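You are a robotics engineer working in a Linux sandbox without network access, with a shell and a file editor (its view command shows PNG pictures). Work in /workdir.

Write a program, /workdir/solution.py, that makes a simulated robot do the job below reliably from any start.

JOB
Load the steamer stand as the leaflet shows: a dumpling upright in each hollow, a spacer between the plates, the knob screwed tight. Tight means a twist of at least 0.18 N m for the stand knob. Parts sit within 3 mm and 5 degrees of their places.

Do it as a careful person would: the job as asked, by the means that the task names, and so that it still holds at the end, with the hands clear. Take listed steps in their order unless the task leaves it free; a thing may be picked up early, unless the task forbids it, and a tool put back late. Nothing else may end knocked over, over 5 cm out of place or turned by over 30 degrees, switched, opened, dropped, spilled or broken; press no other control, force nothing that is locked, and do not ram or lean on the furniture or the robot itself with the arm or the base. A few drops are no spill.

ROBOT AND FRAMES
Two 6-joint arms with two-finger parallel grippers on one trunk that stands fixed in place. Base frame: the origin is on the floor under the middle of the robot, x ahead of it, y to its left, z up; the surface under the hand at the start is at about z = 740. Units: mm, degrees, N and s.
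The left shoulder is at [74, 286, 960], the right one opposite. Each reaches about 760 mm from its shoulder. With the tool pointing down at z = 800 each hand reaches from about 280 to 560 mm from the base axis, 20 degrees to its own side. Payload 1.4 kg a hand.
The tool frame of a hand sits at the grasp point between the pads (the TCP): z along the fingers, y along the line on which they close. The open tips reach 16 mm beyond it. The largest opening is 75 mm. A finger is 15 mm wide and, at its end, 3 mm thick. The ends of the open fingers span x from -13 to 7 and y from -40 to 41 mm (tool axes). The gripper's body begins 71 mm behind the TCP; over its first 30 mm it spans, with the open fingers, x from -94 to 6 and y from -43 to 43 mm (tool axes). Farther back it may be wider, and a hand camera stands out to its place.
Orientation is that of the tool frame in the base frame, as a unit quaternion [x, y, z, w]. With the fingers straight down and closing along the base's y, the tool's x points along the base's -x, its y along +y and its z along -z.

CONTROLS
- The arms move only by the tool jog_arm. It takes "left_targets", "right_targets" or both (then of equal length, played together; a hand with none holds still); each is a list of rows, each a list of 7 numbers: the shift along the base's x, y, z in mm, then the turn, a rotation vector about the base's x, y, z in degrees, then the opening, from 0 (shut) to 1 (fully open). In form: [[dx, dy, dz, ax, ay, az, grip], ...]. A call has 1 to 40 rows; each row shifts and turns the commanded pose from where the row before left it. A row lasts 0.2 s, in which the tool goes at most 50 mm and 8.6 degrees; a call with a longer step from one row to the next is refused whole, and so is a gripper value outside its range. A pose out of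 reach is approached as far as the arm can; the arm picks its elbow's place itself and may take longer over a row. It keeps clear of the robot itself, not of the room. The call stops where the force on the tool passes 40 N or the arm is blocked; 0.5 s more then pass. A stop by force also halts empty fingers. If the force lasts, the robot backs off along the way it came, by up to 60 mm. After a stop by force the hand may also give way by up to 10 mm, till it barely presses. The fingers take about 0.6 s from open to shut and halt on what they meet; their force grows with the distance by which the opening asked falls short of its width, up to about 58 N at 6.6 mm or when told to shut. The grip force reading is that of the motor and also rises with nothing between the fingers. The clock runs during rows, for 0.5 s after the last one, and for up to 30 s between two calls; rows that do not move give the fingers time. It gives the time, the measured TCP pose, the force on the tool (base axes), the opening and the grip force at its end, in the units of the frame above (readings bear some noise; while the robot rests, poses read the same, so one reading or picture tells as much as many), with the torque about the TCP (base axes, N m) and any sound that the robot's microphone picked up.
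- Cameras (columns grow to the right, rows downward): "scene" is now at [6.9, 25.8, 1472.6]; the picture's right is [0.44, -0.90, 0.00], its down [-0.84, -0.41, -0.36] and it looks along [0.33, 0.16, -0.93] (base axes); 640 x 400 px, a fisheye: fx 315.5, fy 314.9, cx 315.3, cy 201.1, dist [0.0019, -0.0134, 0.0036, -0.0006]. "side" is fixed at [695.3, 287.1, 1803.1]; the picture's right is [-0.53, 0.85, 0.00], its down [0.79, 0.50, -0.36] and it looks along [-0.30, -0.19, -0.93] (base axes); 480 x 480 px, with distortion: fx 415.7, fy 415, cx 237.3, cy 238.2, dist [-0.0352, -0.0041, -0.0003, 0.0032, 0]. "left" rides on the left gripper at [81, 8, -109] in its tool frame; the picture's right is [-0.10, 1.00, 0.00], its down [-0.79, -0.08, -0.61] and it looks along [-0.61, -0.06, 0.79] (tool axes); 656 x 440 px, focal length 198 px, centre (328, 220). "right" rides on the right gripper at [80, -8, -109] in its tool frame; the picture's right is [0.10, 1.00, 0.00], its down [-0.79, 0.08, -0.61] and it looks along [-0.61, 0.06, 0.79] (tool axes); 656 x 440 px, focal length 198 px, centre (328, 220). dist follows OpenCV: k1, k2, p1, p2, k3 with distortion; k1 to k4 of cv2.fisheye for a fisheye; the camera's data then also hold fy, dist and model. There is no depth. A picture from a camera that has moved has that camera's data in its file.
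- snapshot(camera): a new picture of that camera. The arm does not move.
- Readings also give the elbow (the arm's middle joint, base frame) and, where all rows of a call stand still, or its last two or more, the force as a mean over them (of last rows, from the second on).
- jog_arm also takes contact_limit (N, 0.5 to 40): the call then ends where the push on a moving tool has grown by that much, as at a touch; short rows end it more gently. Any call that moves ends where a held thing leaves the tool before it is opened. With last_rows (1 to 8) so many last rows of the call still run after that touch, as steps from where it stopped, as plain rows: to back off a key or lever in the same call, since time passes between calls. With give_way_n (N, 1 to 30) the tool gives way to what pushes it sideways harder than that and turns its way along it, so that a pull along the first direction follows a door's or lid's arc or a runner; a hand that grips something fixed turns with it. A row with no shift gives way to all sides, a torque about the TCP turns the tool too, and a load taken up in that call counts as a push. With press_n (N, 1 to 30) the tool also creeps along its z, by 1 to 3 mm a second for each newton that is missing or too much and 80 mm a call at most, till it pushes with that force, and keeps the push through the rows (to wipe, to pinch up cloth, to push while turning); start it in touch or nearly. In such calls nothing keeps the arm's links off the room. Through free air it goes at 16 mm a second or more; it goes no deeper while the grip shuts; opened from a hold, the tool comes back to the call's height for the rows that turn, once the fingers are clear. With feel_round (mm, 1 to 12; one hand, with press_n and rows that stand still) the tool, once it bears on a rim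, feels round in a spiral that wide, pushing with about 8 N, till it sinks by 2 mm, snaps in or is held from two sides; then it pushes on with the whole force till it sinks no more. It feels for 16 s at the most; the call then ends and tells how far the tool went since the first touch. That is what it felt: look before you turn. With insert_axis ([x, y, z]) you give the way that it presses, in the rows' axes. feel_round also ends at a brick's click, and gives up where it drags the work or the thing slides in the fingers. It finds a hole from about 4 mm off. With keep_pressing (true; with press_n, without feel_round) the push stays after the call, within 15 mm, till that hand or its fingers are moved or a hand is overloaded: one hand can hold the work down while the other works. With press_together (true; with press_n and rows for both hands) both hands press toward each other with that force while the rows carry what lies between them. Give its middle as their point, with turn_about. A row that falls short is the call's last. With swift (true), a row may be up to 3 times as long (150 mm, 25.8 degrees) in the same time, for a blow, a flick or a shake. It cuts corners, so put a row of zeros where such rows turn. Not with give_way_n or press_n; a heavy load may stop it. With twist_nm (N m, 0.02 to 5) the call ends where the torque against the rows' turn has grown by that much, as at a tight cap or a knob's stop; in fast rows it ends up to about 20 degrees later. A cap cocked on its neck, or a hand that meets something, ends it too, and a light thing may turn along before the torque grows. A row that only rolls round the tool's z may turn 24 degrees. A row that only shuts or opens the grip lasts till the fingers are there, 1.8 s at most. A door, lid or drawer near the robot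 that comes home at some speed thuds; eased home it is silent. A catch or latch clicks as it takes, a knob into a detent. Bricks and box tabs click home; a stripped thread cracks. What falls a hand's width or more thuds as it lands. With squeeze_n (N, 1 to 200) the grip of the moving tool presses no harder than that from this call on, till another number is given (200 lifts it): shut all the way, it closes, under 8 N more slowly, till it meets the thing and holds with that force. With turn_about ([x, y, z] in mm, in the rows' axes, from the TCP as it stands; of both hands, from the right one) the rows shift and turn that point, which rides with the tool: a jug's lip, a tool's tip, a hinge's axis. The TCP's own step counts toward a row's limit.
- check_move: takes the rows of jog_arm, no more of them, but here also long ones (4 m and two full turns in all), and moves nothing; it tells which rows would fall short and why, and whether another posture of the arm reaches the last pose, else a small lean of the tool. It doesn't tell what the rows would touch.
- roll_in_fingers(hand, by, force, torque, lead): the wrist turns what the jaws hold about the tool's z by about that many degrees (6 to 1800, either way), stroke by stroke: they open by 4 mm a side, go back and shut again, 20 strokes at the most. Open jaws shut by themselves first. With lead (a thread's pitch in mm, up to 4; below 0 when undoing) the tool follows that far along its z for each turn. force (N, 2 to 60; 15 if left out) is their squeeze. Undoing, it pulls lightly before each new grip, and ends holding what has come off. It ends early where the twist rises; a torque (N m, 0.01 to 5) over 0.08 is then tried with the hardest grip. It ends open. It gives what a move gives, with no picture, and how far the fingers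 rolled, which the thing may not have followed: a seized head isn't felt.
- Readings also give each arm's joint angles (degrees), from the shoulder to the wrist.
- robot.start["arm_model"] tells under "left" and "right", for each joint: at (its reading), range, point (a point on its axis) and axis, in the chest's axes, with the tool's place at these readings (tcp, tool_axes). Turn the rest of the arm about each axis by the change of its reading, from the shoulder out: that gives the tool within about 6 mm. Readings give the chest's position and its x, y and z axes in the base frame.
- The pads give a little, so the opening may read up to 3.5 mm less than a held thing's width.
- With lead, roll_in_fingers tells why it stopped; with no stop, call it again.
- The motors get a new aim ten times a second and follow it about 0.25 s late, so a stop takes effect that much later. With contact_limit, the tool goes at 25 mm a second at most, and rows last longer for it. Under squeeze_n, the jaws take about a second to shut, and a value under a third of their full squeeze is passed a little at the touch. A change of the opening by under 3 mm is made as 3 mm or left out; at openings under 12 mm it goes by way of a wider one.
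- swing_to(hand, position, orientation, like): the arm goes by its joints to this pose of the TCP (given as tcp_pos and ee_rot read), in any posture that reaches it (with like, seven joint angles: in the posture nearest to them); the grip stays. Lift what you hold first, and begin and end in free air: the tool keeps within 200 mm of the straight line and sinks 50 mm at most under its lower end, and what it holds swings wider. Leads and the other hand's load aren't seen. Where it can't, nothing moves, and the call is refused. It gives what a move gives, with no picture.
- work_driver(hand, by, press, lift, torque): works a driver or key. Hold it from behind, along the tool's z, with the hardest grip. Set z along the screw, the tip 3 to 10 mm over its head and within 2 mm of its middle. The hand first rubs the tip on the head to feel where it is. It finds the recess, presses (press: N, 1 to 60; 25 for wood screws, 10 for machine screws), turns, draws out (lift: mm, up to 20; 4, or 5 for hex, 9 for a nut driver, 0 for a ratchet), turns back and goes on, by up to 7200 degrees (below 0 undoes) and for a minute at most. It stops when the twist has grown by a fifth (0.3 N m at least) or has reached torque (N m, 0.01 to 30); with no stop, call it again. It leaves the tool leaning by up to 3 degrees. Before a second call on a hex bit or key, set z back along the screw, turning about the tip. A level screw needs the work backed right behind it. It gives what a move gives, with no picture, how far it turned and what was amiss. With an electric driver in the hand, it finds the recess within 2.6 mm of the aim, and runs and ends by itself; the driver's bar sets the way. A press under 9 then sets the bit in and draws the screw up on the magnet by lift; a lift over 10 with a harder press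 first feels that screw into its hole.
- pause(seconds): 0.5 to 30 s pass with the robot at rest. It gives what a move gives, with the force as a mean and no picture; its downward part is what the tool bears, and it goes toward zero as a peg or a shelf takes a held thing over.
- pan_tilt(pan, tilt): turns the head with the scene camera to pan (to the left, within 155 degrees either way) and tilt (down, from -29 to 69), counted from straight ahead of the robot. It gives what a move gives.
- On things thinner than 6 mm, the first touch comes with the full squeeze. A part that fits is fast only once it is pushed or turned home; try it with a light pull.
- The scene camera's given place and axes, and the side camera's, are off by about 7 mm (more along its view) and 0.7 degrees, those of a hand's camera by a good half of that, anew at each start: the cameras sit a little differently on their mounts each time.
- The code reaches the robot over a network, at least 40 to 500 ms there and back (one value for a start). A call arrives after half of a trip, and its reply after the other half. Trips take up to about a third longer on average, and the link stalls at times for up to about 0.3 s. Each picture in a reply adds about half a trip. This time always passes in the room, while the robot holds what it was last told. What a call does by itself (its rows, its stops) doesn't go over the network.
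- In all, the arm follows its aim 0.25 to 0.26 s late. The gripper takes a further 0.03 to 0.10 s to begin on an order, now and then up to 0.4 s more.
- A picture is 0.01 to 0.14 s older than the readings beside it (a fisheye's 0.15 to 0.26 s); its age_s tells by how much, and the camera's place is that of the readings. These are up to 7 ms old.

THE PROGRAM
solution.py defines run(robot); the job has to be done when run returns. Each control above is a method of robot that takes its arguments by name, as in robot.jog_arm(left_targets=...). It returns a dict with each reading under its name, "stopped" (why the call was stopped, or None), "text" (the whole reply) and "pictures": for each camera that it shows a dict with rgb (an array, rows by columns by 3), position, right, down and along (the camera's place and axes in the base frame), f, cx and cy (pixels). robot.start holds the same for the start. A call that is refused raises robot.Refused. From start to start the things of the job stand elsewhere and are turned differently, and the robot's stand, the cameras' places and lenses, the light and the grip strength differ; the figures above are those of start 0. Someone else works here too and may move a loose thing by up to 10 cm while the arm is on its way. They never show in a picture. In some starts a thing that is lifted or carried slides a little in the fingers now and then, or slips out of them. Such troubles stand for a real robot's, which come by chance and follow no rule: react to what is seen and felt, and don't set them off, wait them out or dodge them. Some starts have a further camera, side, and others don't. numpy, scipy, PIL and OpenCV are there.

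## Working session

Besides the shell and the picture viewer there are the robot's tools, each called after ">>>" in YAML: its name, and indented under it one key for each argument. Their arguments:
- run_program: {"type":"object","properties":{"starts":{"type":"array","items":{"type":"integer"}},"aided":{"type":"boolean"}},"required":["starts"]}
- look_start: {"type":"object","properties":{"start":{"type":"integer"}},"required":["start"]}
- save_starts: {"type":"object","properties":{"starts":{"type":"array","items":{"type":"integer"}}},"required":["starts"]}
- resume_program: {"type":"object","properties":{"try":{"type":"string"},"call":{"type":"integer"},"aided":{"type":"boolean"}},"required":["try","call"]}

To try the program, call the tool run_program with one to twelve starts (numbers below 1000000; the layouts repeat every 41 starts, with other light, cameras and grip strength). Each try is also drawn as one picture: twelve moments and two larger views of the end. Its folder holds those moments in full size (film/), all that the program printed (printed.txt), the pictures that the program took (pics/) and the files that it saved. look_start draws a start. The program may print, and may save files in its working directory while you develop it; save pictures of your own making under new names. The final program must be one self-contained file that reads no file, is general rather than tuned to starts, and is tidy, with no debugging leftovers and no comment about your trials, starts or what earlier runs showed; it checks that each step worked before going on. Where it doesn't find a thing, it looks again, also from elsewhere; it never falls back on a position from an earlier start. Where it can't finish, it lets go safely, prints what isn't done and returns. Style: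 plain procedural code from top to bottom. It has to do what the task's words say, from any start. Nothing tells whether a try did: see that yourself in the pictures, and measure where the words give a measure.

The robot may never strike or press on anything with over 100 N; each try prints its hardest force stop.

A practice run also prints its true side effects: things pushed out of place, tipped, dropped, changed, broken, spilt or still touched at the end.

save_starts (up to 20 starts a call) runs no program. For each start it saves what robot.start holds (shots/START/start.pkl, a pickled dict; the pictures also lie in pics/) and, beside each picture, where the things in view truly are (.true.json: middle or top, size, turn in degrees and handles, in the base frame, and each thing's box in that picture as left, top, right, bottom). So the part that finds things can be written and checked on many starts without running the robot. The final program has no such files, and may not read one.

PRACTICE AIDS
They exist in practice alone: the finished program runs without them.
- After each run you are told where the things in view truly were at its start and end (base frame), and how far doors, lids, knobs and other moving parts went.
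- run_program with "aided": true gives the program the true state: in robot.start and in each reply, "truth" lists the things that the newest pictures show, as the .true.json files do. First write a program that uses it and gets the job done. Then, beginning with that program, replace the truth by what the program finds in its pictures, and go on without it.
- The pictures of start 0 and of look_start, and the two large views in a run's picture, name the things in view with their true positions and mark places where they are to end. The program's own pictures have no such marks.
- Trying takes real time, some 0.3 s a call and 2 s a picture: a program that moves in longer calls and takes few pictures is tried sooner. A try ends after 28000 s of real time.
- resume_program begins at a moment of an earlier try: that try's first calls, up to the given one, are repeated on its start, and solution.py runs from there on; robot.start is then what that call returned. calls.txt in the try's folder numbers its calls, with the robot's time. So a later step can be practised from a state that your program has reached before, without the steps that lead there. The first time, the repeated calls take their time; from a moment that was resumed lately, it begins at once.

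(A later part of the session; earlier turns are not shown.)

```bash
cd /workdir && cat src/p7_job.py
```

```text
# ---------------------------------------------------------------- planning a transfer

def ways_to_put(kind, base, rise):
    """Every arm and hold that can lower such a part onto base, with the cost of each heading."""
    ways, solids = [], [thing for thing in obstacles() if thing not in astray()]
    for arm in W.arms.values():
        for rank, tilt in enumerate(tilt for tilt in HOLDS[kind].tilts if tilt <= 45):
            load = ideal_load(kind, tilt)
            costs = heading_costs(arm, load, base, rise, HOLDS[kind].slack / 2, solids) + HOLDS[kind].reluctance * rank
            if np.isfinite(costs.min()):
                ways.append(Record(arm=arm, load=load, costs=costs))
    return ways


def ways_to_screw():
    """Every arm and hold that gives the knob long strokes; it is put on where a stroke begins."""
    ways = []
    for arm in W.arms.values():
        for rank, tilt in enumerate(HOLDS["knob"].tilts[:3]):
            load = ideal_load("knob", tilt)
            first, last = stroke_range(arm, load)
            if first - last > 80:
                costs = np.where(abs(wrap(HEADINGS - first + 10)) <= 5, 1200 / (first - last) + 0.2 * rank, np.inf)
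                ways.append(Record(arm=arm, load=load, costs=costs))
    return ways


def best_transfer(thing, ways, yaw=None):
    """The cheapest way that can also pick the thing up, with the heading for that; or None."""
    best = None
    for way in sorted(ways, key=lambda way: way.costs.min()):
        if best and way.costs.min() + 3.8 > best.cost:
            break
        spin = 0 if yaw is None else wrap(yaw - yaw_of(thing), 90)
        picks = heading_costs(way.arm, way.load, thing.place, HOVER, HOLDS[thing.kind].slack, obstacles(thing), HEADINGS - spin)
        total = picks[:, None] + way.costs + abs(wrap(HEADINGS[:, None] - HEADINGS)) / 400
        if yaw is not None:
            total[(HEADINGS[:, None] - HEADINGS) % 90 != 0] = np.inf
        if np.isfinite(total.min()) and (best is None or total.min() < best.cost):
            best = Record(**vars(way), cost=total.min(), thing=thing, pick=HEADINGS[np.argmin(total.min(1))] - spin)
    return best


def best_heading(arm, base, rise, yaw=None):
    """The handiest heading for lowering the part that is held onto base."""
    headings = HEADINGS
    if yaw is not None:
        headings = yaw - yaw_of(in_room(arm.load, pose_for(arm.load, base, 0.0))) + np.arange(0, 360, 90)
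    now = bearing(tool_pose(arm)[1][:, 1]) - 90
    costs = heading_costs(arm, arm.load, base, rise, HOLDS[arm.load.kind].slack / 2, obstacles(), headings)
    if not np.isfinite(costs.min()):
        raise Trouble(f"the {arm.load.kind} cannot be put in its place as it is held")
    return headings[np.argmin(costs + abs(wrap(headings - now)) / 400)]


def reach_costs(arm, load, bases):
    """How awkward it is for the joints alone to take a part from each of these places."""
    headings = bearing(bases - arm.foot)[:, None] + np.arange(-90, 91, 30)
    places, axes = pose_for(load, bases[:, None], headings)
    spare = np.minimum(*(spare_angle(arm, motor_angles(arm, places + up * UP, axes)) for up in (0, HOVER))).max(1)
    return np.where(spare > 3, 60 / np.clip(spare, 3, 25), np.inf)


def free_places(thing):
    """Where a part could be put, and what speaks against each place; dumplings belong on the leaf."""
    step = 2 if thing.kind == "stand" else 4
    places = PLAN[::step, ::step].reshape(-1, 3)
    on_leaf = plan_value(W.room_on_leaf, places) * (thing.kind == "dumpling")
    room = np.maximum(plan_value(W.room_on_table, places), on_leaf) - RADIUS[thing.kind]
    for other in obstacles(thing):
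        radii = sum(RADIUS["plate" if kind == "stand" else kind] for kind in (thing.kind, other.kind))
        room = np.minimum(room, length((places - other.place)[:, :2]) - radii)
    costs = 2.5 * ramp(room, 40, 12) + 12 * (on_leaf <= 0) * (thing.kind == "dumpling")
    return (places + 4 * UP * (on_leaf > 0)[:, None])[room > 10], costs[room > 10]


def bases_at(places, load):
    """Where a load's base is as it touches down at these places."""
    return places if load.tilt is None else places - UP * (CLOUDS[load.kind] @ (attitude(0, load.tilt) @ load.axes)[2]).min()


def best_put(arm, load, thing, places, costs, then=None):
    """The cheapest of the most promising places, as cost, base and heading. A hold that has to work there next is given as load and turn."""
    best, bases, costs = (np.inf, None, None), bases_at(places, load), costs.copy()
    for _ in range(24):
        n = np.argmin(costs)
        if not costs[n] + 3.8 < best[0]:
            break
        puts = sum(heading_costs(arm, hold, bases[n], HOVER, HOLDS[thing.kind].slack, obstacles(thing), HEADINGS + turned)
                   for hold, turned in [(load, 0)] + ([then] if then else []))
        best = min(best, (costs[n] + puts.min(), bases[n], HEADINGS[np.argmin(puts)]), key=lambda option: option[0])
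        costs[length(places - places[n]) < (20 if np.isfinite(puts.min()) else 35)] = np.inf
    return best


def ways_to_pick(thing):
    """Every arm and hold that can take an upright part, with the best heading and its cost."""
    ways = []
    for arm, (rank, tilt) in product(W.arms.values(), enumerate(HOLDS[thing.kind].tilts)):
        load, headings = ideal_load(thing.kind, tilt), bearing(thing.place - arm.foot) + HEADINGS / (4 if tilt > 50 else 1)
        costs = heading_costs(arm, load, thing.place, HOVER, HOLDS[thing.kind].slack, obstacles(thing), headings)
        if np.isfinite(costs.min()):
            ways.append((arm, load, headings[np.argmin(costs)], costs.min() + 0.3 * HOLDS[thing.kind].reluctance * rank))
    return ways


def shift_thing(thing, places, wishes):
    """Move a loose part to one of these places; wishes gives the cost of each. Says whether there was a way."""
    options = [(wishes + reach_costs(arm, load, places) + cost, arm, load, pick) for arm, load, pick, cost in ways_to_pick(thing)]
    best = None
    for costs, arm, load, pick in sorted(options, key=lambda option: option[0].min()):
        if best is None or costs.min() + 3.8 < best[0]:
            cost, place, put = best_put(arm, load, thing, places, costs)
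            if np.isfinite(cost) and (best is None or cost < best[0]):
                best = cost, arm, load, pick, place, put
    if best is None:
        return False
    _, arm, load, pick, place, put = best
    note("SHIFT", thing.kind, thing.place, "->", place, arm.name, "tilt %.0f" % tilt_of(load), pick, put, "cost %.1f" % best[0])
    if hover_over(arm, thing, load, pick):
        take(arm, thing, load, pick)
        put_down(arm, place, put)
    return True


def set_aside(arm):
    """Put what the hand holds down on a free place nearby."""
    places, cramped = free_places(arm.load.thing)
    costs = cramped + reach_costs(arm, arm.load, bases_at(places, arm.load)) + length(places - tool_pose(arm)[0]) / 150
    cost, base, heading = best_put(arm, arm.load, arm.load.thing, places, costs)
    if not np.isfinite(cost):
        raise Trouble(f"there is no place to put the {arm.load.kind} down")
    arm.load.thing.sure = False
    put_down(arm, base, heading)


def ways_to_pitch(thing):
    """For each arm and each tilt that it may end with, the best hold on a fallen part; the cheapest first.

    Jaws that come askew turn a hard part till it lies square between them; a spacer also end to end.
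    """
    askew = wrap(HEADINGS, 90 if thing.kind == "spacer" else 180) * (20 < lean_of(thing) < 160)
    picks, ways = bearing(thing.axes[:, 2]) + HEADINGS, {}
    tilts = PITCHES + {"dumpling": (), "spacer": (54, 57), "knob": (55, 59)}[thing.kind]
    for arm, first, depth in product(W.arms.values(), tilts, (7, 3.5)):
        centred = fallen_load(thing, 0, first, depth)
        centred.place = waist_of(centred)
        costs = heading_costs(arm, centred, waist_of(thing), HOVER, HOLDS[thing.kind].slack, obstacles(thing), picks)
        for n in np.flatnonzero(np.isfinite(costs) & (abs(askew) <= 30)):
            spin = askew[n] * (thing.kind != "dumpling")
            load = fallen_load(thing, picks[n] - spin, first, depth)
            for last in PITCHES if first in PITCHES else (50,):
                left = lean_of(in_room(load, (0, attitude(0, last))))
                left = min(left, 180 - left) if thing.kind == "spacer" else left
                cost = costs[n] + abs(askew[n]) / 15 + 7 / depth + max(left, 10) / 6 + 8 * (left > SMALL[thing.kind]) + abs(last - first) / 60
                if (arm.name, last) not in ways or cost < ways[arm.name, last].cost:
                    ways[arm.name, last] = Record(arm=arm, load=load, pick=picks[n], spin=spin, last=last, left=left, cost=cost)
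    return sorted(ways.values(), key=lambda way: way.cost)


def set_upright(thing):
    """Pitch a fallen part up till it can right itself, or lay it down so that the hand can do that next. Says whether there was a way."""
    places, cramped = free_places(thing)
    for way in ways_to_pitch(thing):
        pitched = Record(**{**vars(way.load), "tilt": way.last})
        laid = in_room(pitched, (0, attitude(0, way.last)))
        further = bearing(laid.axes[:, 2]) + 180
        then = (fallen_load(laid, further, max(PITCHES)), further) if way.left > SMALL[thing.kind] else None
        costs = cramped / 2 + reach_costs(way.arm, pitched, bases_at(places, pitched)) + length(places - thing.place) / 150
        cost, base, heading = best_put(way.arm, pitched, thing, places, costs, then)
        if np.isfinite(cost):
            note("UPRIGHT", thing.kind, thing.place, "%d %d" % (lean_of(thing), bearing(thing.axes[:, 2])), "->", base, way.arm.name, "pick %d" % way.pick, way.spin, way.load.tilt, way.last, "left %d" % way.left, heading, "cost %.1f %.1f" % (way.cost, cost))
            if hover_over(way.arm, thing, way.load, way.pick):
                squared = moved(thing, np.r_[np.zeros(5), way.spin], waist_of(thing))
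                thing.place, thing.axes = squared.place, squared.axes
                take(way.arm, thing, way.load, way.pick)
                way.arm.load.tilt = way.last
                put_down(way.arm, bases_at(at_height(base, support_height(thing.kind, base)), way.arm.load), heading)
            return True
    return False


def bring_nearer(thing, ways):
    """Stand a part where one of these ways can pick it up. Says whether there was a way."""
    places, cramped = free_places(thing)
    wishes = np.min([np.minimum(reach_costs(way.arm, way.load, places), length(places - way.arm.foot) / 10) + way.costs.min() for way in ways], 0)
    away = length(places - thing.place)
    return shift_thing(thing, places, wishes + cramped + away / 300 + 99 * (away < 30))


def clear_round(thing):
    """Move a loose neighbour away that keeps the hands from a part. Says whether there is one that can be moved."""
    def graspable_without(others):
        things, W.things = W.things, [each for each in W.things if each not in others]
        found = ways_to_pitch(thing) if fallen(thing) else ways_to_pick(thing)
        W.things = things
        return bool(found)

    near = [other for other in obstacles(thing) if not other.done and length(other.place - thing.place) < 160 + RADIUS[other.kind]]
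    if near and graspable_without(near):
        for other in sorted(near, key=lambda other: (not graspable_without([other]), length(other.place - thing.place))):
            places, cramped = free_places(other)
            wishes = cramped + 20 * ramp(length(places - thing.place) - RADIUS[other.kind], 200, 80) + length(places - other.place) / 150
            if set_upright(other) if fallen(other) else shift_thing(other, places, wishes):
                return True
    return False


def fetch(kind, ways, yaw=None):
    """Pick up the handiest part of a kind, after bringing one within reach if need be. Returns the arm."""
    for arm in W.arms.values():
        if arm.load and arm.load.kind == kind and arm.load.tilt is None:
            if any(way.arm is arm and abs(tilt_of(way.load) - tilt_of(arm.load)) < 8 for way in ways):
                return arm
        if arm.load:
            set_aside(arm)
    if not ways:
        raise Trouble(f"neither arm can put the {kind} in its place")
    for _ in range(10):
        if any(set_upright(thing) for thing in loose(kind) if fallen(thing)):
            continue
        things = sorted((thing for thing in loose(kind) if not fallen(thing)), key=lambda thing: length(thing.place - W.stand.place))
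        plans = [plan for plan in (best_transfer(thing, ways, yaw) for thing in things[:4]) if plan]
        plan = min(plans, key=lambda plan: plan.cost + things.index(plan.thing) / 2, default=None)
        awkward = plan is None or plan.cost > min(way.costs.min() for way in ways) + 16
        if awkward and any(bring_nearer(thing, ways) for thing in things):
            continue
        if plan is None and any(clear_round(thing) for thing in loose(kind)):
            continue
        if plan is None:
            raise Trouble(f"neither arm can take the {kind}" if loose(kind) else f"no {kind} has been found")
        note("FETCH", kind, plan.thing.place, plan.arm.name, "tilt %.0f" % tilt_of(plan.load), "pick %.0f" % plan.pick, "cost %.1f" % plan.cost)
        if hover_over(plan.arm, plan.thing, plan.load, plan.pick):
            take(plan.arm, plan.thing, plan.load, plan.pick)
            return plan.arm
    raise Trouble(f"no {kind} could be brought within reach")


# ---------------------------------------------------------------- the steps of the job

def stand_cost(places):
    near, far = np.sort([length((places - arm.foot)[..., :2]) for arm in W.arms.values()], 0)
    return np.maximum(near - 365, 0) / 5 + np.maximum(310 - near, 0) / 5 + np.maximum(far - 400, 0) / 40


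def place_stand():
    """Move the stand to where the arms can work from above its rod."""
    if "stand" in missing():
        raise Trouble("the stand has not been found")
    empty_hands()
    places, cramped = free_places(W.stand)
    wishes = stand_cost(places) + cramped + length(places - W.stand.place) / 100
    W.stand_moves += 1
    if stand_cost(W.stand.place) < wishes.min() + 1 + W.stand_moves:
        W.stand.done = True
    elif not (shift_thing(W.stand, places, wishes) or clear_round(W.stand)):
        raise Trouble("neither arm can move the stand")


def nearest_arm(place):
    return min(W.arms.values(), key=lambda arm: length((place - arm.foot)[:2]))


def gather():
    """Bring a part nearer that takes a stretched arm, while the stack is not yet in that arm's way."""
    def reach(thing):
        return length((thing.place - nearest_arm(thing.place).foot)[:2])

    empty_hands()
    for thing in sorted(obstacles(), key=reach):
        way = Record(arm=nearest_arm(W.stand.place), load=ideal_load(thing.kind, 0), costs=np.zeros(1))
        if reach(thing) > 640 and not fallen(thing) and (bring_nearer(thing, [way]) or clear_round(thing)):
            return
    W.gathered = True


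def add_plate():
    yaw = yaw_of(stack("plate")[0]) if stack("plate") else bearing(W.stand.place - nearest_arm(W.stand.place).foot)
    rise = (rod_top() - seat())[2] + 22
    arm = fetch("plate", ways_to_put("plate", seat(), rise), yaw)
    thread_on(arm, best_heading(arm, seat(), rise, yaw), yaw)


def twist_of_top_plate():
    return wrap(yaw_of(stack("plate")[0]) - yaw_of(stack("plate")[-1]), 90)


def turn_plate():
    """Turn the top plate on the rod till its hollows lie over those of the first."""
    plate, options = stack("plate")[-1], []
    rise, slack = rod_top()[2] - plate.place[2] + 22, HOLDS["plate"].slack
    solids = [thing for thing in obstacles(plate) if thing.kind != "spacer" or not thing.done]
    for arm, tilt in product(W.arms.values(), HOLDS["plate"].tilts):
        load = ideal_load("plate", tilt)
        costs = heading_costs(arm, load, plate.place, rise, slack, solids) + reach_costs(arm, load, plate.place[None])
        options.append((costs.min() + abs(tilt) / 20, arm, load, HEADINGS[np.argmin(costs)]))
    cost, arm, load, heading = min(options, key=lambda option: option[0])
    if not np.isfinite(cost):
        raise Trouble("neither arm can turn the top plate")
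    note("TURN", twist_of_top_plate(), arm.name, tilt_of(load), heading, cost)
    make_room_for(arm)
    jaws(arm, HOLDS["plate"].width + slack)
    travel(arm, *pose_for(load, plate.place + rise * UP, heading))
    spot_stand(look(arm))
    twist = twist_of_top_plate()
    glide(arm, *pose_for(load, plate.place + 14 * UP, heading))
    come_down(arm, *pose_for(load, plate.place, heading), (2.5, 2.2), load.place)
    jaws(arm, 0, HOLDS["plate"].squeeze)
    glide(arm, *pose_for(load, plate.place + UP, heading + twist), 0.2, False)
    spin_about_rod(top_layer(), twist)
    jaws(arm, HOLDS["plate"].width + slack / 2)
    leave_rod(arm)


def add_spacer():
    rise = (rod_top() - seat())[2] + 22
    arm = fetch("spacer", ways_to_put("spacer", seat(), rise))
    thread_on(arm, best_heading(arm, seat(), rise))


def add_dumpling():
    number = empty_hollows()[0]
    arm = fetch("dumpling", ways_to_put("dumpling", hollows()[number], HOVER))
    nest(arm, number, best_heading(arm, hollows()[number], HOVER))


def add_knob():
    arm = fetch("knob", ways_to_screw())
    onto_rod(arm, stroke_range(arm, arm.load)[0])
    knob = arm.load.thing
    knob.place, knob.done, W.turned = seat() + THREAD_LENGTH * UP, True, 0.0
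    screw_tight(arm, ideal_load("knob", tilt_of(arm.load)))


def tighten_knob():
    """Take up the screwing again with the knob already on the rod."""
    way = min(ways_to_screw(), key=lambda way: way.costs.min(), default=None)
    if way is None:
        raise Trouble("neither arm can turn the knob")
    make_room_for(way.arm)
    jaws(way.arm, HOLDS["knob"].width + HOLDS["knob"].slack)
    place, axes = pose_for(way.load, stack("knob")[0].place, stroke_range(way.arm, way.load)[0])
    travel(way.arm, place + 30 * UP, axes)
    screw_tight(way.arm, way.load)


def next_kind():
    """The kind of part that the leaflet asks for next; None once all are on."""
    plates, spacers = len(stack("plate")), len(stack("spacer"))
    if not stack("stand"):
        return "stand"
    if plates and empty_hollows():
        return "dumpling"
    if plates < COUNT["plate"]:
        return "plate" if plates == spacers else "spacer"
    return None if stack("knob") else "knob"


def next_step():
    """What is to be done next; None when all is done."""
    if stack("plate") and not stack("knob") and abs(twist_of_top_plate()) > 3.5:
        return turn_plate
    if stack("stand") and not W.gathered:
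        return gather
    steps = {"stand": place_stand, "plate": add_plate, "dumpling": add_dumpling, "spacer": add_spacer, "knob": add_knob}
    return steps[next_kind()] if next_kind() else None if W.tight else tighten_knob


# ---------------------------------------------------------------- searching and recovering

def missing():
    return [kind for kind in COUNT if sum(thing.kind == kind for thing in W.things) < COUNT[kind]]


def review(thing):
    """Look closely at a small part that has been dropped, moved or perhaps hit."""
    view = next(views_of(waist_of(thing)), None)
    if view is None:
        W.mirages.append(lose(thing))
        raise Trouble(f"neither hand gets near the {thing.kind}")
    if thing.done:
        spot_stand(view)
    spot_or_lose(view, thing)
    thing.done = thing.done and sits_right(thing, 4.0)


def welcome(found):
    """Take in a part that a search has turned up, unless it cannot be there or a closer look shows that it is not."""
    level = support_height(found.kind, found.place)
    others = [other for other in obstacles() if other.place[2] + HEIGHT[other.kind] > level and not lies_on(other, found.kind, found.place)]
    apart = all(length((waist_of(found) - waist_of(other))[:2]) > 0.8 * (RADIUS[found.kind] + RADIUS[other.kind]) for other in others)
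    mirages = sum(other.kind == found.kind and length(other.place - found.place) < 12 for other in W.mirages)
    leaflet = found.kind == "dumpling" and plan_value(W.to_leaflet, found.place) < 3
    if found.kind in missing() and apart and mirages < 3 and not leaflet and plan_value(W.on_table, found.place):
        found.sure = not W.surveyed
        W.things.append(found)
        W.stand = found if found.kind == "stand" else W.stand
        note("found", found.kind, found.place, lean_of(found), vs_truth(found))
        if found.kind in SMALL and not found.sure:
            lost_at = W.lost_at
            with suppress(Trouble):
                review(found)
            W.lost_at = lost_at


def search_plate(view, plate):
    """Take in the small parts that lie on a plate."""
    for kind in set(missing()) & set(SMALL):
        if plate.done:
            spot_stand(view)
        else:
            spot(view, plate)
        others = in_the_way(view, kind, plate.place)
        if kind == "dumpling":
            candidates = [scan_for_dumpling(view, plate, [other for other in others if other.kind == kind])]
        else:
            candidates = [identify(view, kind, found.place, others) for found in find_shapes(view, kind, plate.place, 70, others, plate.place[2] + 7)[:2]]
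        for found in candidates:
            if found and lies_on(plate, kind, found.place):
                welcome(found)


def search_view(view):
    """Take in the missing parts that a picture shows."""
    def close_to(place):
        offset = place - view.place
        return view.camera in HANDS and length(offset) < 330 and unit(offset) @ view.axes[:, 2] > 0.65

    if next_kind() in {"plate", "spacer", "knob"} & set(missing()) and not W.stand_lost and close_to(seat()):
        if length((W.lost_at - seat())[:2]) < 30:  # it may have slipped from the fingers and down the rod
            found = on_the_rod(view, next_kind(), seat() + THREAD_LENGTH * UP * (next_kind() == "knob"))
            W.things += [found] if found else []
    for plate in stack("plate")[-1:] * (not W.stand_lost) + loose("plate"):
        if close_to(plate.place):
            search_plate(view, plate)
    for kind in missing():
        for found in find_shapes(view, kind, (450, 100), 600, obstacles() + held_things(view) if W.surveyed else ()):
            welcome(found)
    if W.stand_lost:
        top = (stack("plate") or [W.stand])[-1]
        others = [thing for thing in obstacles() if not thing.done] + held_things(view)
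        for found in find_shapes(view, top.kind, top.place, 130, others, top.place[2])[:1]:
            shift = found.place - top.place
            for thing in stack():
                thing.place = thing.place + shift
            W.stand_lost, W.stand.done = False, top is not W.stand
            note("found the stand", shift, view.camera)


def search_views():
    """Pictures for a search: with the hands as they are, with the head, of each plate, then from all round."""
    for arm in W.arms.values():
        if not parked(arm):
            yield look(arm)
    plates = sorted(stack("plate")[-1:] + loose("plate"), key=lambda plate: length((plate.place - W.lost_at)[:2]))
    if stack("stand") and not W.stand_lost and length((W.lost_at - seat())[:2]) < 110:
        yield from islice(views_of(seat()), 2)
    make_room_for(None)
    yield head_view(10, 55)
    for plate in plates if set(missing()) & set(SMALL) else ():
        yield from islice(views_of(plate.place + DECK * UP), 3)
    for pan in (-15, 35):
        make_room_for(None)
        yield head_view(pan, 62)
    stations = [(arm, *survey_pose(arm, *station)) for arm in W.arms.values() for station in SURVEY]
    for arm, place, axes in sorted(stations, key=lambda station: (length(station[0].foot - W.lost_at), length(station[1] - W.lost_at))):
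        make_room_for(arm)
        with suppress(NoWay):
            travel(arm, place + 25 * UP, axes)
            yield look(arm)


def search():
    views = search_views()
    while (missing() or W.stand_lost) and (view := next(views, None)):
        search_view(view)
    if W.stand_lost:
        raise Trouble("the search has not found the stand")
    for thing in obstacles():
        if thing.kind in SMALL and not thing.sure:
            review(thing)


def clear_hands():
    """After a step has failed: let go of what is in its place or has left the fingers, and lift the hands clear."""
    for arm in W.arms.values():
        if arm.load and arm.load.thing.done:
            let_go(arm, arm.load.thing.place)
        elif arm.load and not still_holds(arm):
            arm.load.thing.place = in_room(arm.load, tool_pose(arm)).place
            lose(arm.load.thing)
            arm.load, arm.bears = None, 0.0
            for thing in obstacles():
                exposed = not thing.done or (thing.kind == "dumpling" and thing.place[2] > stack("plate")[-1].place[2])
                thing.sure = thing.sure and not (exposed and length((thing.place - W.lost_at)[:2]) < 50)
        elif arm.load and arm.slips > 1:
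            jaws(arm, 0, HOLDS[arm.load.kind].squeeze)
        if arm.shut and not arm.load:
            jaws(arm, min(max(arm.width + 14, 36), JAW_SPAN))
        if not parked(arm):
            lift_clear(arm, 0)


def empty_hands():
    for arm in W.arms.values():
        if arm.load:
            set_aside(arm)


def work():
    """Take the steps in their order; after one that fails, find out how things lie and go on from there."""
    failures = in_a_row = in_vain = 0
    while in_a_row or next_step():
        checkpoint()
        try:
            if in_a_row:
                clear_hands()
                search()
                in_vain = in_vain + 1 if next_kind() in missing() and not loose(next_kind()) else 0
                if in_a_row % 2 == 0:
                    empty_hands()
            if next_step():
                next_step()()
            in_a_row = 0
        except Trouble as trouble:
            failures, in_a_row = failures + 1, in_a_row + 1
            if in_a_row > 8 or in_vain > 2 or failures > 50:
                raise
            print(f"Trying again: {trouble}.")


def wake(robot):
    vars(W).clear()
    vars(W).update(robot=robot, random=np.random.default_rng(0), arms={name: new_arm(name, robot.start) for name in HANDS},
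                   lean=np.zeros(3), fit=np.zeros(79), sightings={name: [] for name in HANDS},
                   map_places=np.zeros((0, 2)), map_looks=np.zeros((0, 128), np.float32), things=[], mirages=[], surveyed=False,
                   stand=None, stand_moves=0, stand_lost=False, lost_at=np.array([450, 100, TABLE]), gathered=False, turned=0.0, tight=False)


def survey():
    """Map the table and find the parts."""
    view = head_view()
    map_fixtures(view)
    search_view(view)
    W.surveyed = True
    search()


def run(robot):
    wake(robot)
    try:
        calibrate()
        survey()
        work()
        print("The steamer stand is loaded and its knob is tight.")
    except Trouble as trouble:
        left = [f"{COUNT[kind] - len(stack(kind))} x {kind}" for kind in list(COUNT)[1:] if len(stack(kind)) < COUNT[kind]]
        print(f"Giving up: {trouble}. Not done: {', '.join(left + ['tightening the knob'])}.")
    if W.surveyed:
        for wind_down in (clear_hands, empty_hands, lambda: make_room_for(None)):
            with suppress(Trouble):
                wind_down()
```

```bash
cd /workdir && cat src/p2_motion.py && cat src/p5_plan.py
```

```text
# ---------------------------------------------------------------- moving

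JAW_SPAN = 75.0
WEIGHT = {"stand": 0.33, "plate": 0.22, "spacer": 0.06, "knob": 0.02, "dumpling": 0.03}
PARKED = np.array([-60.0, -15, 100, 65, 90, 0])


def new_arm(name, start):
    side = 1 if name == "left" else -1
    model = start["arm_model"][name]
    low, high = np.array(model["range"], float)[JOINTS].T
    arm = Record(name=name, side=side, low=low, high=high, errors=ERRORS[:, 0].copy(),
                 foot=np.array([60.0, 300.0 * side, 960.0]), drift=np.zeros(3), way=np.zeros(6),
                 q=None, opening=JAW_SPAN, shut=False, squeeze=200, load=None, bears=0.0, slips=0, view=None,
                 trailing=TRAILING[:, 0].T.copy(), trailing_doubt=TRAILING[:, 1].T[:, :, None] ** 2 * np.eye(5))
    read_arm(arm, start)
    arm.aim = arm.q.copy()
    picture = start["pictures"][name]
    place, axes, _ = forward(arm, arm.q)
    arm.lens = axes.T @ (np.array(picture["position"]) - place)
    arm.lens_axes = axes.T @ camera_axes(picture)
    return arm


def read_arm(arm, reply):
    axes = Rotation.from_quat(reply[arm.name + "_ee_rot"]).as_matrix()
    q = inverse(arm, np.array(reply[arm.name + "_tcp_pos"]), axes)
    if arm.q is not None:
        arm.way = np.clip(arm.way + (q - arm.q) / 0.15 * (abs(q - arm.q) > 0.12), -1, 1)
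    arm.q = q
    arm.width, arm.pinch = reply[arm.name + "_width"], reply[arm.name + "_finger_force"]
    arm.force = np.array(reply[arm.name + "_contact_force"])
    arm.torque = np.array(reply[arm.name + "_torque"])


def tool_pose(arm):
    return true_pose(arm, arm.q, arm.way)


def rows_for(arm, aims):
    """Rows of jog_arm and the command that they end on. The robot rounds them, so each makes up for the one before."""
    rows, (place, axes, _) = [], forward(arm, arm.aim)
    for goal, goal_axes in zip(*forward(arm, np.array(aims))[:2]):
        shift, spin = (goal - place).round(1), turn_of(goal_axes @ axes.T).round(2)
        place, axes = place + shift, turn(spin) @ axes
        rows.append([*shift.tolist(), *spin.tolist(), float(arm.opening / JAW_SPAN)])
    return rows, inverse(arm, place, axes)


def send(arm, aims, **options):
    """Play a list of commanded joint angles. A stop makes the measured poses of both arms their commanded ones."""
    for first in range(0, len(aims), 40):
        rows, aim = rows_for(arm, aims[first:first + 40])
        try:
            reply = W.robot.jog_arm(**{arm.name + "_targets": rows}, **options)
        except W.robot.Refused as refusal:
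            raise Trouble(f"a move of the {arm.name} arm was refused: {refusal}")
        arm.aim = aim
        for each in W.arms.values():
            read_arm(each, reply)
            each.aim = each.q if reply["stopped"] else each.aim
        if reply["stopped"]:
            arm.slips += "left the tool" in reply["stopped"]
            raise Trouble(f"the {arm.name} arm stopped short: {reply['stopped']}")
        if "out of reach" in reply["text"]:
            arm.aim = arm.q
            with suppress(W.robot.Refused):  # rows count from the commanded pose, so that has to be known again
                W.robot.swing_to(hand=arm.name, position=reply[arm.name + "_tcp_pos"],
                                 orientation=reply[arm.name + "_ee_rot"], like=np.insert(arm.q, 2, 0).tolist())
            raise Trouble(f"the {arm.name} arm has come to the end of its reach")
        if "leant on" in reply["text"]:
            raise Trouble(f"the {arm.name} arm has brushed against something")


def trailing_terms(arm, q, way):
    own, borne = gravity_torques(arm, q)
    return np.stack([way + 0 * own, way * abs(own + borne), 1 + 0 * own, own, borne], -1)


def trailing(arm, q, way):
    """How far the command has to lead the joints while they move this way (-1 to 1)."""
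    return (trailing_terms(arm, q, way) * arm.trailing).sum(-1)


def learn_trailing(arm, way):
    """Refine the model of the joints that have just moved (way is 0 for the others), unless something held them back."""
    terms = trailing_terms(arm, arm.q, way)
    gains = np.einsum("nij,nj->ni", arm.trailing_doubt, terms)
    spreads, surprises = (gains * terms).sum(1) + 0.04, arm.aim - arm.q - trailing(arm, arm.q, way)
    held_back = (way != 0) & (surprises ** 2 > 25 * spreads)
    if held_back.any(): note("HELD BACK", surprises, way)
    for n in np.flatnonzero(way * (not held_back.any())):
        arm.trailing[n] += gains[n] / spreads[n] * np.clip(surprises[n], -2 * spreads[n] ** 0.5, 2 * spreads[n] ** 0.5)
        arm.trailing_doubt[n] -= np.outer(gains[n], gains[n]) / spreads[n]
    arm.trailing_doubt[:, 2, 2] += 0.0005 * (way != 0) + 0.005 * held_back


def follow(arm, path, pace=1.0, free=True):
    """Go along a dense path of motor angles, leading each joint by its friction."""
    path = np.vstack([arm.q, path])
    places, axes, _ = forward(arm, path)
    effort = np.maximum.reduce([length(np.diff(places, axis=0)) / 36,
                                length(turn_of(axes[1:] @ axes[:-1].transpose(0, 2, 1))) / 5.5,
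                                abs(np.diff(path, axis=0)).max(1) / 9])
    progress = np.r_[0, np.cumsum(effort / pace + 1e-6)]
    count = int(np.ceil(1.2 * progress[-1])) + 1
    eased = progress[-1] * np.interp(np.arange(1, count + 1) / count, [0, 0.1, 0.8, 1], [0, 0.06, 0.88, 1])
    goals = np.stack([np.interp(eased, progress, joint) for joint in path.T], 1)
    steps = np.diff(np.vstack([arm.q, goals]), axis=0)
    middle = trailing(arm, arm.q, 0)
    way = np.clip((arm.aim - arm.q - middle) / (trailing(arm, arm.q, 1) - middle), -1, 1)
    ways = []
    for step in steps:
        way = np.clip(way + step / 0.08, -1, 1)
        ways.append(way)
    aims = np.clip(goals + trailing(arm, goals, np.array(ways)), arm.low + 0.3, arm.high - 0.3)
    send(arm, within_row_limits(arm, np.vstack([aims, aims[-1]])))
    if free:
        learn_trailing(arm, way * (way * steps[-3:].sum(0) > 0.7) * (abs(way) == 1))


def within_row_limits(arm, aims):
    """Split the steps that are too long for one row."""
    path = np.vstack([arm.aim, aims])
    places, axes, _ = forward(arm, path)
    parts = np.maximum(length(np.diff(places, axis=0)) / 46, length(turn_of(axes[1:] @ axes[:-1].transpose(0, 2, 1))) / 8)
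    return np.vstack([np.linspace(a, b, int(n) + 2)[1:] for a, b, n in zip(path, path[1:], parts)])


def straight_line(start, goal, count):
    """Poses from one (place, axes) to another, the first left out."""
    share = np.arange(1, count + 1)[:, None] / count
    return start[0] + share * (goal[0] - start[0]), turn(share * turn_of(goal[1] @ start[1].T)) @ start[1]


def through(arm, places, axes):
    """Motor angles along a row of poses, with the gears' play on the side that each joint moves to."""
    plain = motor_angles(arm, places, axes)
    if spare_angle(arm, plain[-1]) < 0 or spare_angle(arm, plain).min() < min(spare_angle(arm, arm.q) - 1, 0):
        raise NoWay(f"the {arm.name} arm cannot reach {np.round(places[-1])}")
    way, last, path = arm.way, motor_angles(arm, *tool_pose(arm)), []
    for q in plain:
        way = np.clip(way + (q - last) / 0.15, -1, 1)
        path.append(q - arm.errors[3] * way)
        last = q


def glide(arm, place, axes=None, pace=0.4, free=True):
    """Move the tool in a straight line."""
    now = tool_pose(arm)
    goal = (place, now[1] if axes is None else axes)
    count = int(max(length(place - now[0]) / 3, length(turn_of(goal[1] @ now[1].T)))) + 1
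    follow(arm, through(arm, *straight_line(now, goal, count)), pace, free)


def come_down(arm, place, axes, within, point):
    """Lower a point of the tool to where a pose puts it, within so many mm sideways and in height.

    The joints stick and slip. So the tool also pitches a little on its way, which keeps them all
    moving, and a miss is mended by a fresh approach rather than by a nudge.
    """
    outward, target = toward(bearing(place - arm.foot)), place + axes @ point
    pitched = turn(np.outer([3, -3, 1.5, -1.5, 0], np.cross(UP, outward))) @ axes
    starts = motor_angles(arm, target + 14 * UP - pitched @ point, pitched)
    run_up = abs(starts - motor_angles(arm, place, axes))[:, 1:4].min(1) + 100 * np.minimum(spare_angle(arm, starts) - 1.5, 0)
    start, lead = pitched[np.argmax(run_up)], 0.8 * UP + 0.5 * outward
    for attempt in range(5):
        glide(arm, target + lead + 14 * UP - start @ point, start)
        glide(arm, place + lead, axes, 0.2)
        now, now_axes = tool_pose(arm)
        miss = target - now - now_axes @ point
        note("down", miss, arm.force)
        if length(miss[:2]) < within[0] + 0.15 * attempt and abs(miss[2]) < within[1] + 0.15 * attempt:
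            return
        lead += np.clip(0.6 * miss, -2, 2)
    raise Trouble(f"the {arm.name} hand keeps missing its aim")


def touch_down(arm, place, axes):
    """Lower a held part till it rests on what is under it."""
    for depth in (1, 3, 5):
        glide(arm, place - depth * UP, axes, 0.1, False)
        note("touch", miss_of(arm, place, axes), arm.force)
        if tool_pose(arm)[0][2] < place[2] + 1.2:
            return
    if tool_pose(arm)[0][2] > place[2] + 3.5:
        raise Trouble(f"the {arm.load.kind} does not go all the way down")


def jaws(arm, opening, squeeze=None):
    """Bring the jaws to a width, pressing no harder than a squeeze in N.

    On dough they are then told to stay about where they are: told to shut, they would follow it as it gives way.
    """
    def hold_still(rows, **options):
        with suppress(Trouble):  # dough that gives way counts as having left the fingers
            send(arm, [at_rest] * rows, **options)

    at_rest = np.clip(arm.q + trailing(arm, arm.q, 0), arm.low + 0.3, arm.high - 0.3)
    options = {} if squeeze in (None, arm.squeeze) else {"squeeze_n": squeeze}
    hold_still(1)
    arm.opening, arm.shut, arm.squeeze = opening, squeeze is not None, options.get("squeeze_n", arm.squeeze)
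    for rows in (5 if arm.shut else 1, 1, 1, 1):
        before = arm.width
        hold_still(rows, **options)
        if abs(arm.width - opening) < 1.5 or abs(arm.width - before) < 0.4:
            break
        options = {}
    if arm.shut and squeeze < 7 and arm.width > 22:
        arm.opening = arm.width - 0.4
        hold_still(2)
    arm.slips = 0


# ---------------------------------------------------------------- keeping clear

def hand_points(arm, width):
    """Points on the gripper's surface, about a centimetre apart, in the tool's axes."""
    points = []
    for corners in hand_blocks(arm.side, width):
        sizes = [length(corners[1, 1] - corners[1, 0]), length(corners[1, 3] - corners[1, 0]), length(corners[1, 0] - corners[0, 0])]
        shares = np.stack(np.meshgrid(*(np.linspace(0, 1, int(size / 11) + 2) for size in sizes)), -1).reshape(-1, 3)
        u, v, w = shares[(abs(shares - 0.5) == 0.5).any(1)].T[..., None]
        lower, upper = (c[0] + u * (c[1] - c[0]) + v * (c[3] - c[0]) for c in corners)
        points.append(lower + w * (upper - lower))
    return np.vstack(points)


def arm_points(arm, q, wrist_place):
    """Points 13 mm under the surface of the forearm and the two wrist motors."""
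    elbow, pitch, wrist = (point[:, None] for point in forward(arm, q + arm.errors[0])[2])
    along, across = unit(wrist - pitch), toward(90 - arm.side * q[:, :1])
    out = np.cross(along, across)
    cosine, sine = 19 * toward(np.arange(0, 360, 45.0)).T[:2, :, None]
    forearm = [pitch + share * (elbow - pitch) + cosine * across + sine * np.cross(unit(pitch - elbow), across) for share in np.arange(1, 8) / 12]
    motors = [pitch + aside * across + cosine * along + sine * out for aside in (-22, 0, 22)]
    motors += [wrist + far * out + cosine * along + sine * across for far in (52, 68, 84)]
    return np.hstack(forearm + motors) + wrist_place[:, None] - wrist


def gaps_at(points, solids, floor):
    """Distances of points from these solids and the fixtures; the table and the plates count only where floor is set."""
    gaps = np.where(floor, np.minimum(points[..., 2] - TABLE, NEAR), NEAR)
    for distances, bottom, top in W.walls:
        off = abs(points[..., 2] - (bottom + top) / 2) - (top - bottom) / 2
        near = off < NEAR
        gaps[near] = np.minimum(gaps[near], np.maximum(plan_value(distances, points[near]), off[near]))
    for solid in with_rod(solids):
        half = RADIUS[solid.kind] + NEAR + HEIGHT[solid.kind] * length(solid.axes[:2, 2])
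        near = (points[..., 2] < solid.place[2] + HEIGHT[solid.kind] + NEAR) & (floor | (solid.kind != "plate"))
        near[near] = (abs(points[near][:, :2] - solid.place[:2]) < half).all(1)
        gaps[near] = np.minimum(gaps[near], surface_distance(solid, points[near]) - 1)
    return gaps


def clearance(arm, places, axes, width, solids, load=None, close=False):
    """For each pose, the joints' spare angle and the least gap to anything. In close work the fingertips may touch down."""
    q = motor_angles(arm, places, axes)
    spare, gaps = spare_angle(arm, q), np.zeros(len(places))
    good = spare > 0
    if good.any():
        body = hand_points(arm, width)
        if load:
            body = np.vstack([body, on_thing(load, surface_points(load.kind, 8 + int(RADIUS[load.kind] / 2)))])
        points = places[good, None] + body @ axes[good].transpose(0, 2, 1)
        gaps[good] = gaps_at(points, solids, np.broadcast_to(~(close & (body[:, 2] > -2)), points.shape[:2])).min(1)
        links = arm_points(arm, q[good], places[good] - axes[good] @ WRIST_TO_TCP)
        room = gaps_at(links, solids, np.ones(links.shape[:2], bool)).min(1)
        gaps[good] = np.minimum(gaps[good], np.where(room < NEAR - 1.5, room - 17, NEAR))
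    return spare, gaps


def obstacles(but=None):
    held = [arm.load.thing for arm in W.arms.values() if arm.load]
    return [thing for thing in W.things if thing is not but and all(thing is not other for other in held)]


# ---------------------------------------------------------------- finding a way

def as_node(arm, place, axes):
    """A pose as bearing and distance from the arm's foot, height, heading counted from that bearing, and tilt."""
    way, heading = bearing(place - arm.foot), bearing(axes[:, 1]) - 90
    tilt = np.degrees(np.arctan2(axes[:, 2] @ toward(heading), -axes[2, 2]))
    return np.array([way, length((place - arm.foot)[:2]), place[2], wrap(heading - way), tilt])


def node_poses(arm, nodes):
    places = arm.foot * [1, 1, 0] + nodes[:, 1:2] * toward(nodes[:, 0]) + nodes[:, 2:3] * UP
    return places, attitude(nodes[:, 0] + nodes[:, 3], nodes[:, 4])


def find_way(arm, start, goal, margin):
    """A short chain of nodes that keeps a margin (less near its ends), with the gaps along it; or None."""
    scale, solids = np.array([7, 1, 1, 1.8, 2.5]), obstacles()

    def measure(nodes):
        return clearance(arm, *node_poses(arm, nodes), max(arm.opening, arm.width), solids, arm.load)

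    ends = np.array([start, goal])
    end_spare, end_gaps = measure(ends)

    def check(nodes):
        spare, gaps = measure(nodes)
        away = length((nodes[:, None] - ends) * scale)
        return (spare > min(2, end_spare.min() - 0.5)) & (gaps > np.minimum(margin, (end_gaps - 3 + 0.2 * away).min(1))), gaps

    low, high = ends.min(0), ends.max(0)
    scattered = W.random.uniform(np.minimum(low - [20, 0, 0, 25, 0], [999, 290, 999, 0, 99]),
                                 np.maximum(high + [20, 0, 0, 25, 0], [-999, 420, 1040, 0, -99]), (110, 5))
    beside = [end + [way, out, up, 0, 0] for end in ends for up in (25, 70, 130) for way, out in [(0, 0), (0, -60), (0, -130), (9, 0), (-9, 0)]]
    nodes = np.vstack([beside, scattered])
    nodes = np.vstack([ends, nodes[check(nodes)[0]]])
    costs, known = length((nodes[:, None] - nodes) * scale) + 25, {}
    for _ in range(250):
        total, before = dijkstra(costs, indices=0, return_predecessors=True)
        if not np.isfinite(total[1]):
            return None
        route = [1]
        while route[0]:
            route.insert(0, before[route[0]])
        for a, b in zip(route, route[1:]):
            if (a, b) not in known:
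                line = np.linspace(nodes[a], nodes[b], int(costs[a, b] / 11))[1:]
                good, gaps = check(line)
                known[a, b] = line, gaps
                if not good.all():
                    costs[a, b] = costs[b, a] = 0
                    break
        else:
            return [np.concatenate(part) for part in zip(*(known[edge] for edge in zip(route, route[1:])))]
    return None


def travel(arm, place, axes):
    """Go to a pose round everything, slowly where there is little room."""
    now = tool_pose(arm)
    start, goal = as_node(arm, *now), as_node(arm, place, axes)
    for margin in (26, 26, 16, 9):
        way = find_way(arm, start, goal, margin)
        if way is not None:
            break
    else:
        raise NoWay(f"no way for the {arm.name} arm to {np.round(place)}")
    nodes, gaps = way
    places, level = node_poses(arm, nodes)
    rolls = turn_of(np.array([now[1], axes]) @ node_poses(arm, np.array([start, goal]))[1].transpose(0, 2, 1))
    share = np.arange(1, len(nodes) + 1)[:, None] / len(nodes)
    pace = np.clip(minimum_filter1d(gaps, 5) / 40, 0.25, 1.0)
    follow(arm, through(arm, places, turn((1 - share) * rolls[0] + share * rolls[1]) @ level), pace)


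def parked(arm):
    return abs(arm.q - PARKED).max() < 4


def park(arm):
    if not parked(arm):
        travel(arm, *true_pose(arm, PARKED))


def make_room_for(arm):
    for other in W.arms.values():
        if other is not arm:
            park(other)


def views_of(target):
    """Pictures of a place from one side after another, the clearest first, as steep as the empty hands can take them."""
    tilts, ups, backs = np.array(list(product((0, 15, 30, 45), (55, 95), (0, -45, 45, 90, 135))), float).T
    others, options = [thing for thing in obstacles() if length(waist_of(thing) - target) > 12], []
    for arm, side in product([arm for arm in W.arms.values() if not arm.load], (0, 80, -80)):
        heading = bearing(target - arm.foot) + side
        places, axes = target + ups[:, None] * UP - backs[:, None] * toward(heading), attitude(heading, tilts)
        spare, gaps = clearance(arm, places, axes, 50, obstacles())
        sight = target + np.linspace(0.2, 1, 14)[:, None, None] * (places + axes @ arm.lens - target)
        hidden = ramp(gaps_at(sight, others, np.ones(sight.shape[:2], bool)).min(0), 15, 0)
        costs = np.where((spare > 3) & (gaps > 14), 6 * hidden + tilts / 15 + ups / 50 + abs(backs) / 60, np.inf)
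        options.append((costs.min() + abs(side) / 160 + length(target - arm.foot) / 100, arm, places[np.argmin(costs)], axes[np.argmin(costs)]))
    for cost, arm, place, axes in sorted(options, key=lambda option: option[0]):
        if np.isfinite(cost):
            make_room_for(arm)
            jaws(arm, 50)
            with suppress(NoWay):
                travel(arm, place, axes)
                yield look(arm)


# ---------------------------------------------------------------- choosing a hold

# How each part is held: the fingertips' height above its base, its width there, how much wider the
# jaws open, their squeeze in N, the tilts of the tool that may be used (the best first), and the
# cost of each step down that list.
HOLDS = {
    "stand": Record(tips=140, width=8, slack=28, squeeze=30, tilts=(20, 30, 40, 48), reluctance=0.5),
    "plate": Record(tips=15.5, width=24, slack=14, squeeze=40, tilts=(-13, -20, 0, 15, 30, 42), reluctance=0.4),
    "spacer": Record(tips=8, width=22, slack=14, squeeze=20, tilts=(0, -13, -20, 15, 30, 42, 50, 54, 57, 59), reluctance=0.4),
    "knob": Record(tips=14, width=30, slack=14, squeeze=40, tilts=(0, 8, 15, 30, 42, 50, 55, 59), reluctance=0.4),
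    "dumpling": Record(tips=7, width=38, slack=12, squeeze=3, tilts=(0, 12, -12, 24, 35, 45), reluctance=0.9)}
FINGERTIPS = np.array([[-8.0, 0, 16], [7, 0, 16]])
HEADINGS = np.arange(-180, 180, 10.0)
PITCHES = (50, 35, 20, 0, -20, -40)  # the tilts at which a fallen part may be taken and put down
HOVER = 45.0


def ideal_load(kind, tilt, tips=None):
    """Where an upright part sits in the tool's axes when it is taken at this tilt, with the camera off the table."""
    axes = attitude(0, tilt)
    anchor = np.array([0.5 + 6.5 * np.clip(tilt / 35, -1, 1), 0, 16])
    tips = tips or HOLDS[kind].tips - 2.5 * (kind == "dumpling" and tilt > 30)
    height = max(tips - min((FINGERTIPS - anchor) @ axes[2]), 4.6 - ([100, 0, -108] - anchor) @ axes[2])
    return new_thing(kind, anchor - height * axes[2], axes.T)


def fallen_load(thing, heading, tilt, depth=7):
    """Where a fallen part sits in the tool's axes when the fingertips reach so far below its waist."""
    rise = WAIST[thing.kind] * thing.axes[2, 2] - (CLOUDS[thing.kind] @ thing.axes[2]).min()
    standing, axes = ideal_load(thing.kind, tilt, rise - depth), attitude(heading, tilt).T @ thing.axes
    load = new_thing(thing.kind, on_thing(standing, rise * UP) - WAIST[thing.kind] * axes[:, 2], axes)
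    load.tilt = tilt
    return load


def tilt_of(load):
    return np.degrees(np.arctan2(-load.axes[0, 2], -load.axes[2, 2]))


def pose_for(load, base, heading):
    """The tool's pose that has its load on base, for any array of headings; upright, unless the load has a set tilt."""
    level = attitude(0, tilt_of(load) if load.tilt is None else load.tilt)
    axes = about(2, heading) @ (upright(level @ load.axes[:, 2]) @ level if load.tilt is None else level)
    return base - axes @ load.place, axes


def off_the_deck(place, axes):
    """The pose, raised where the fingertips would touch a plate."""
    lowest = (place + FINGERTIPS @ axes.T)[:, 2].min()
    decks = [thing.place[2] + DECK for thing in obstacles() if thing.kind == "plate" and length((thing.place - place)[:2]) < 95]
    return place + max([deck + 2.5 - lowest for deck in decks] + [0]) * UP, axes


def heading_costs(arm, load, base, rise, slack, solids, headings=HEADINGS):
    """How awkward each heading is for going straight down onto base from so high; inf where it won't do."""
    places, axes = pose_for(load, base, headings)
    spare, gaps = np.full(len(headings), np.inf), np.full(len(headings), np.inf)
    for up in (rise, 0):
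        spare = np.minimum(spare, spare_angle(arm, motor_angles(arm, places + up * UP, axes)))
    for up in np.linspace(0, rise, int(rise / 30) + 2):
        good = (spare > 1.5) & (gaps > 3)
        if good.any():
            found = clearance(arm, places[good] + up * UP, axes[good], HOLDS[load.kind].width + slack, solids, close=True)[1]
            gaps[good] = np.minimum(gaps[good], found)
    costs = 25 / np.clip(spare, 1, 25) + 40 / np.clip(gaps, 1, 14) + abs(wrap(headings - bearing(base - arm.foot))) / 90
    return np.where((spare > 1.5) & (gaps > 3), costs, np.inf)
```

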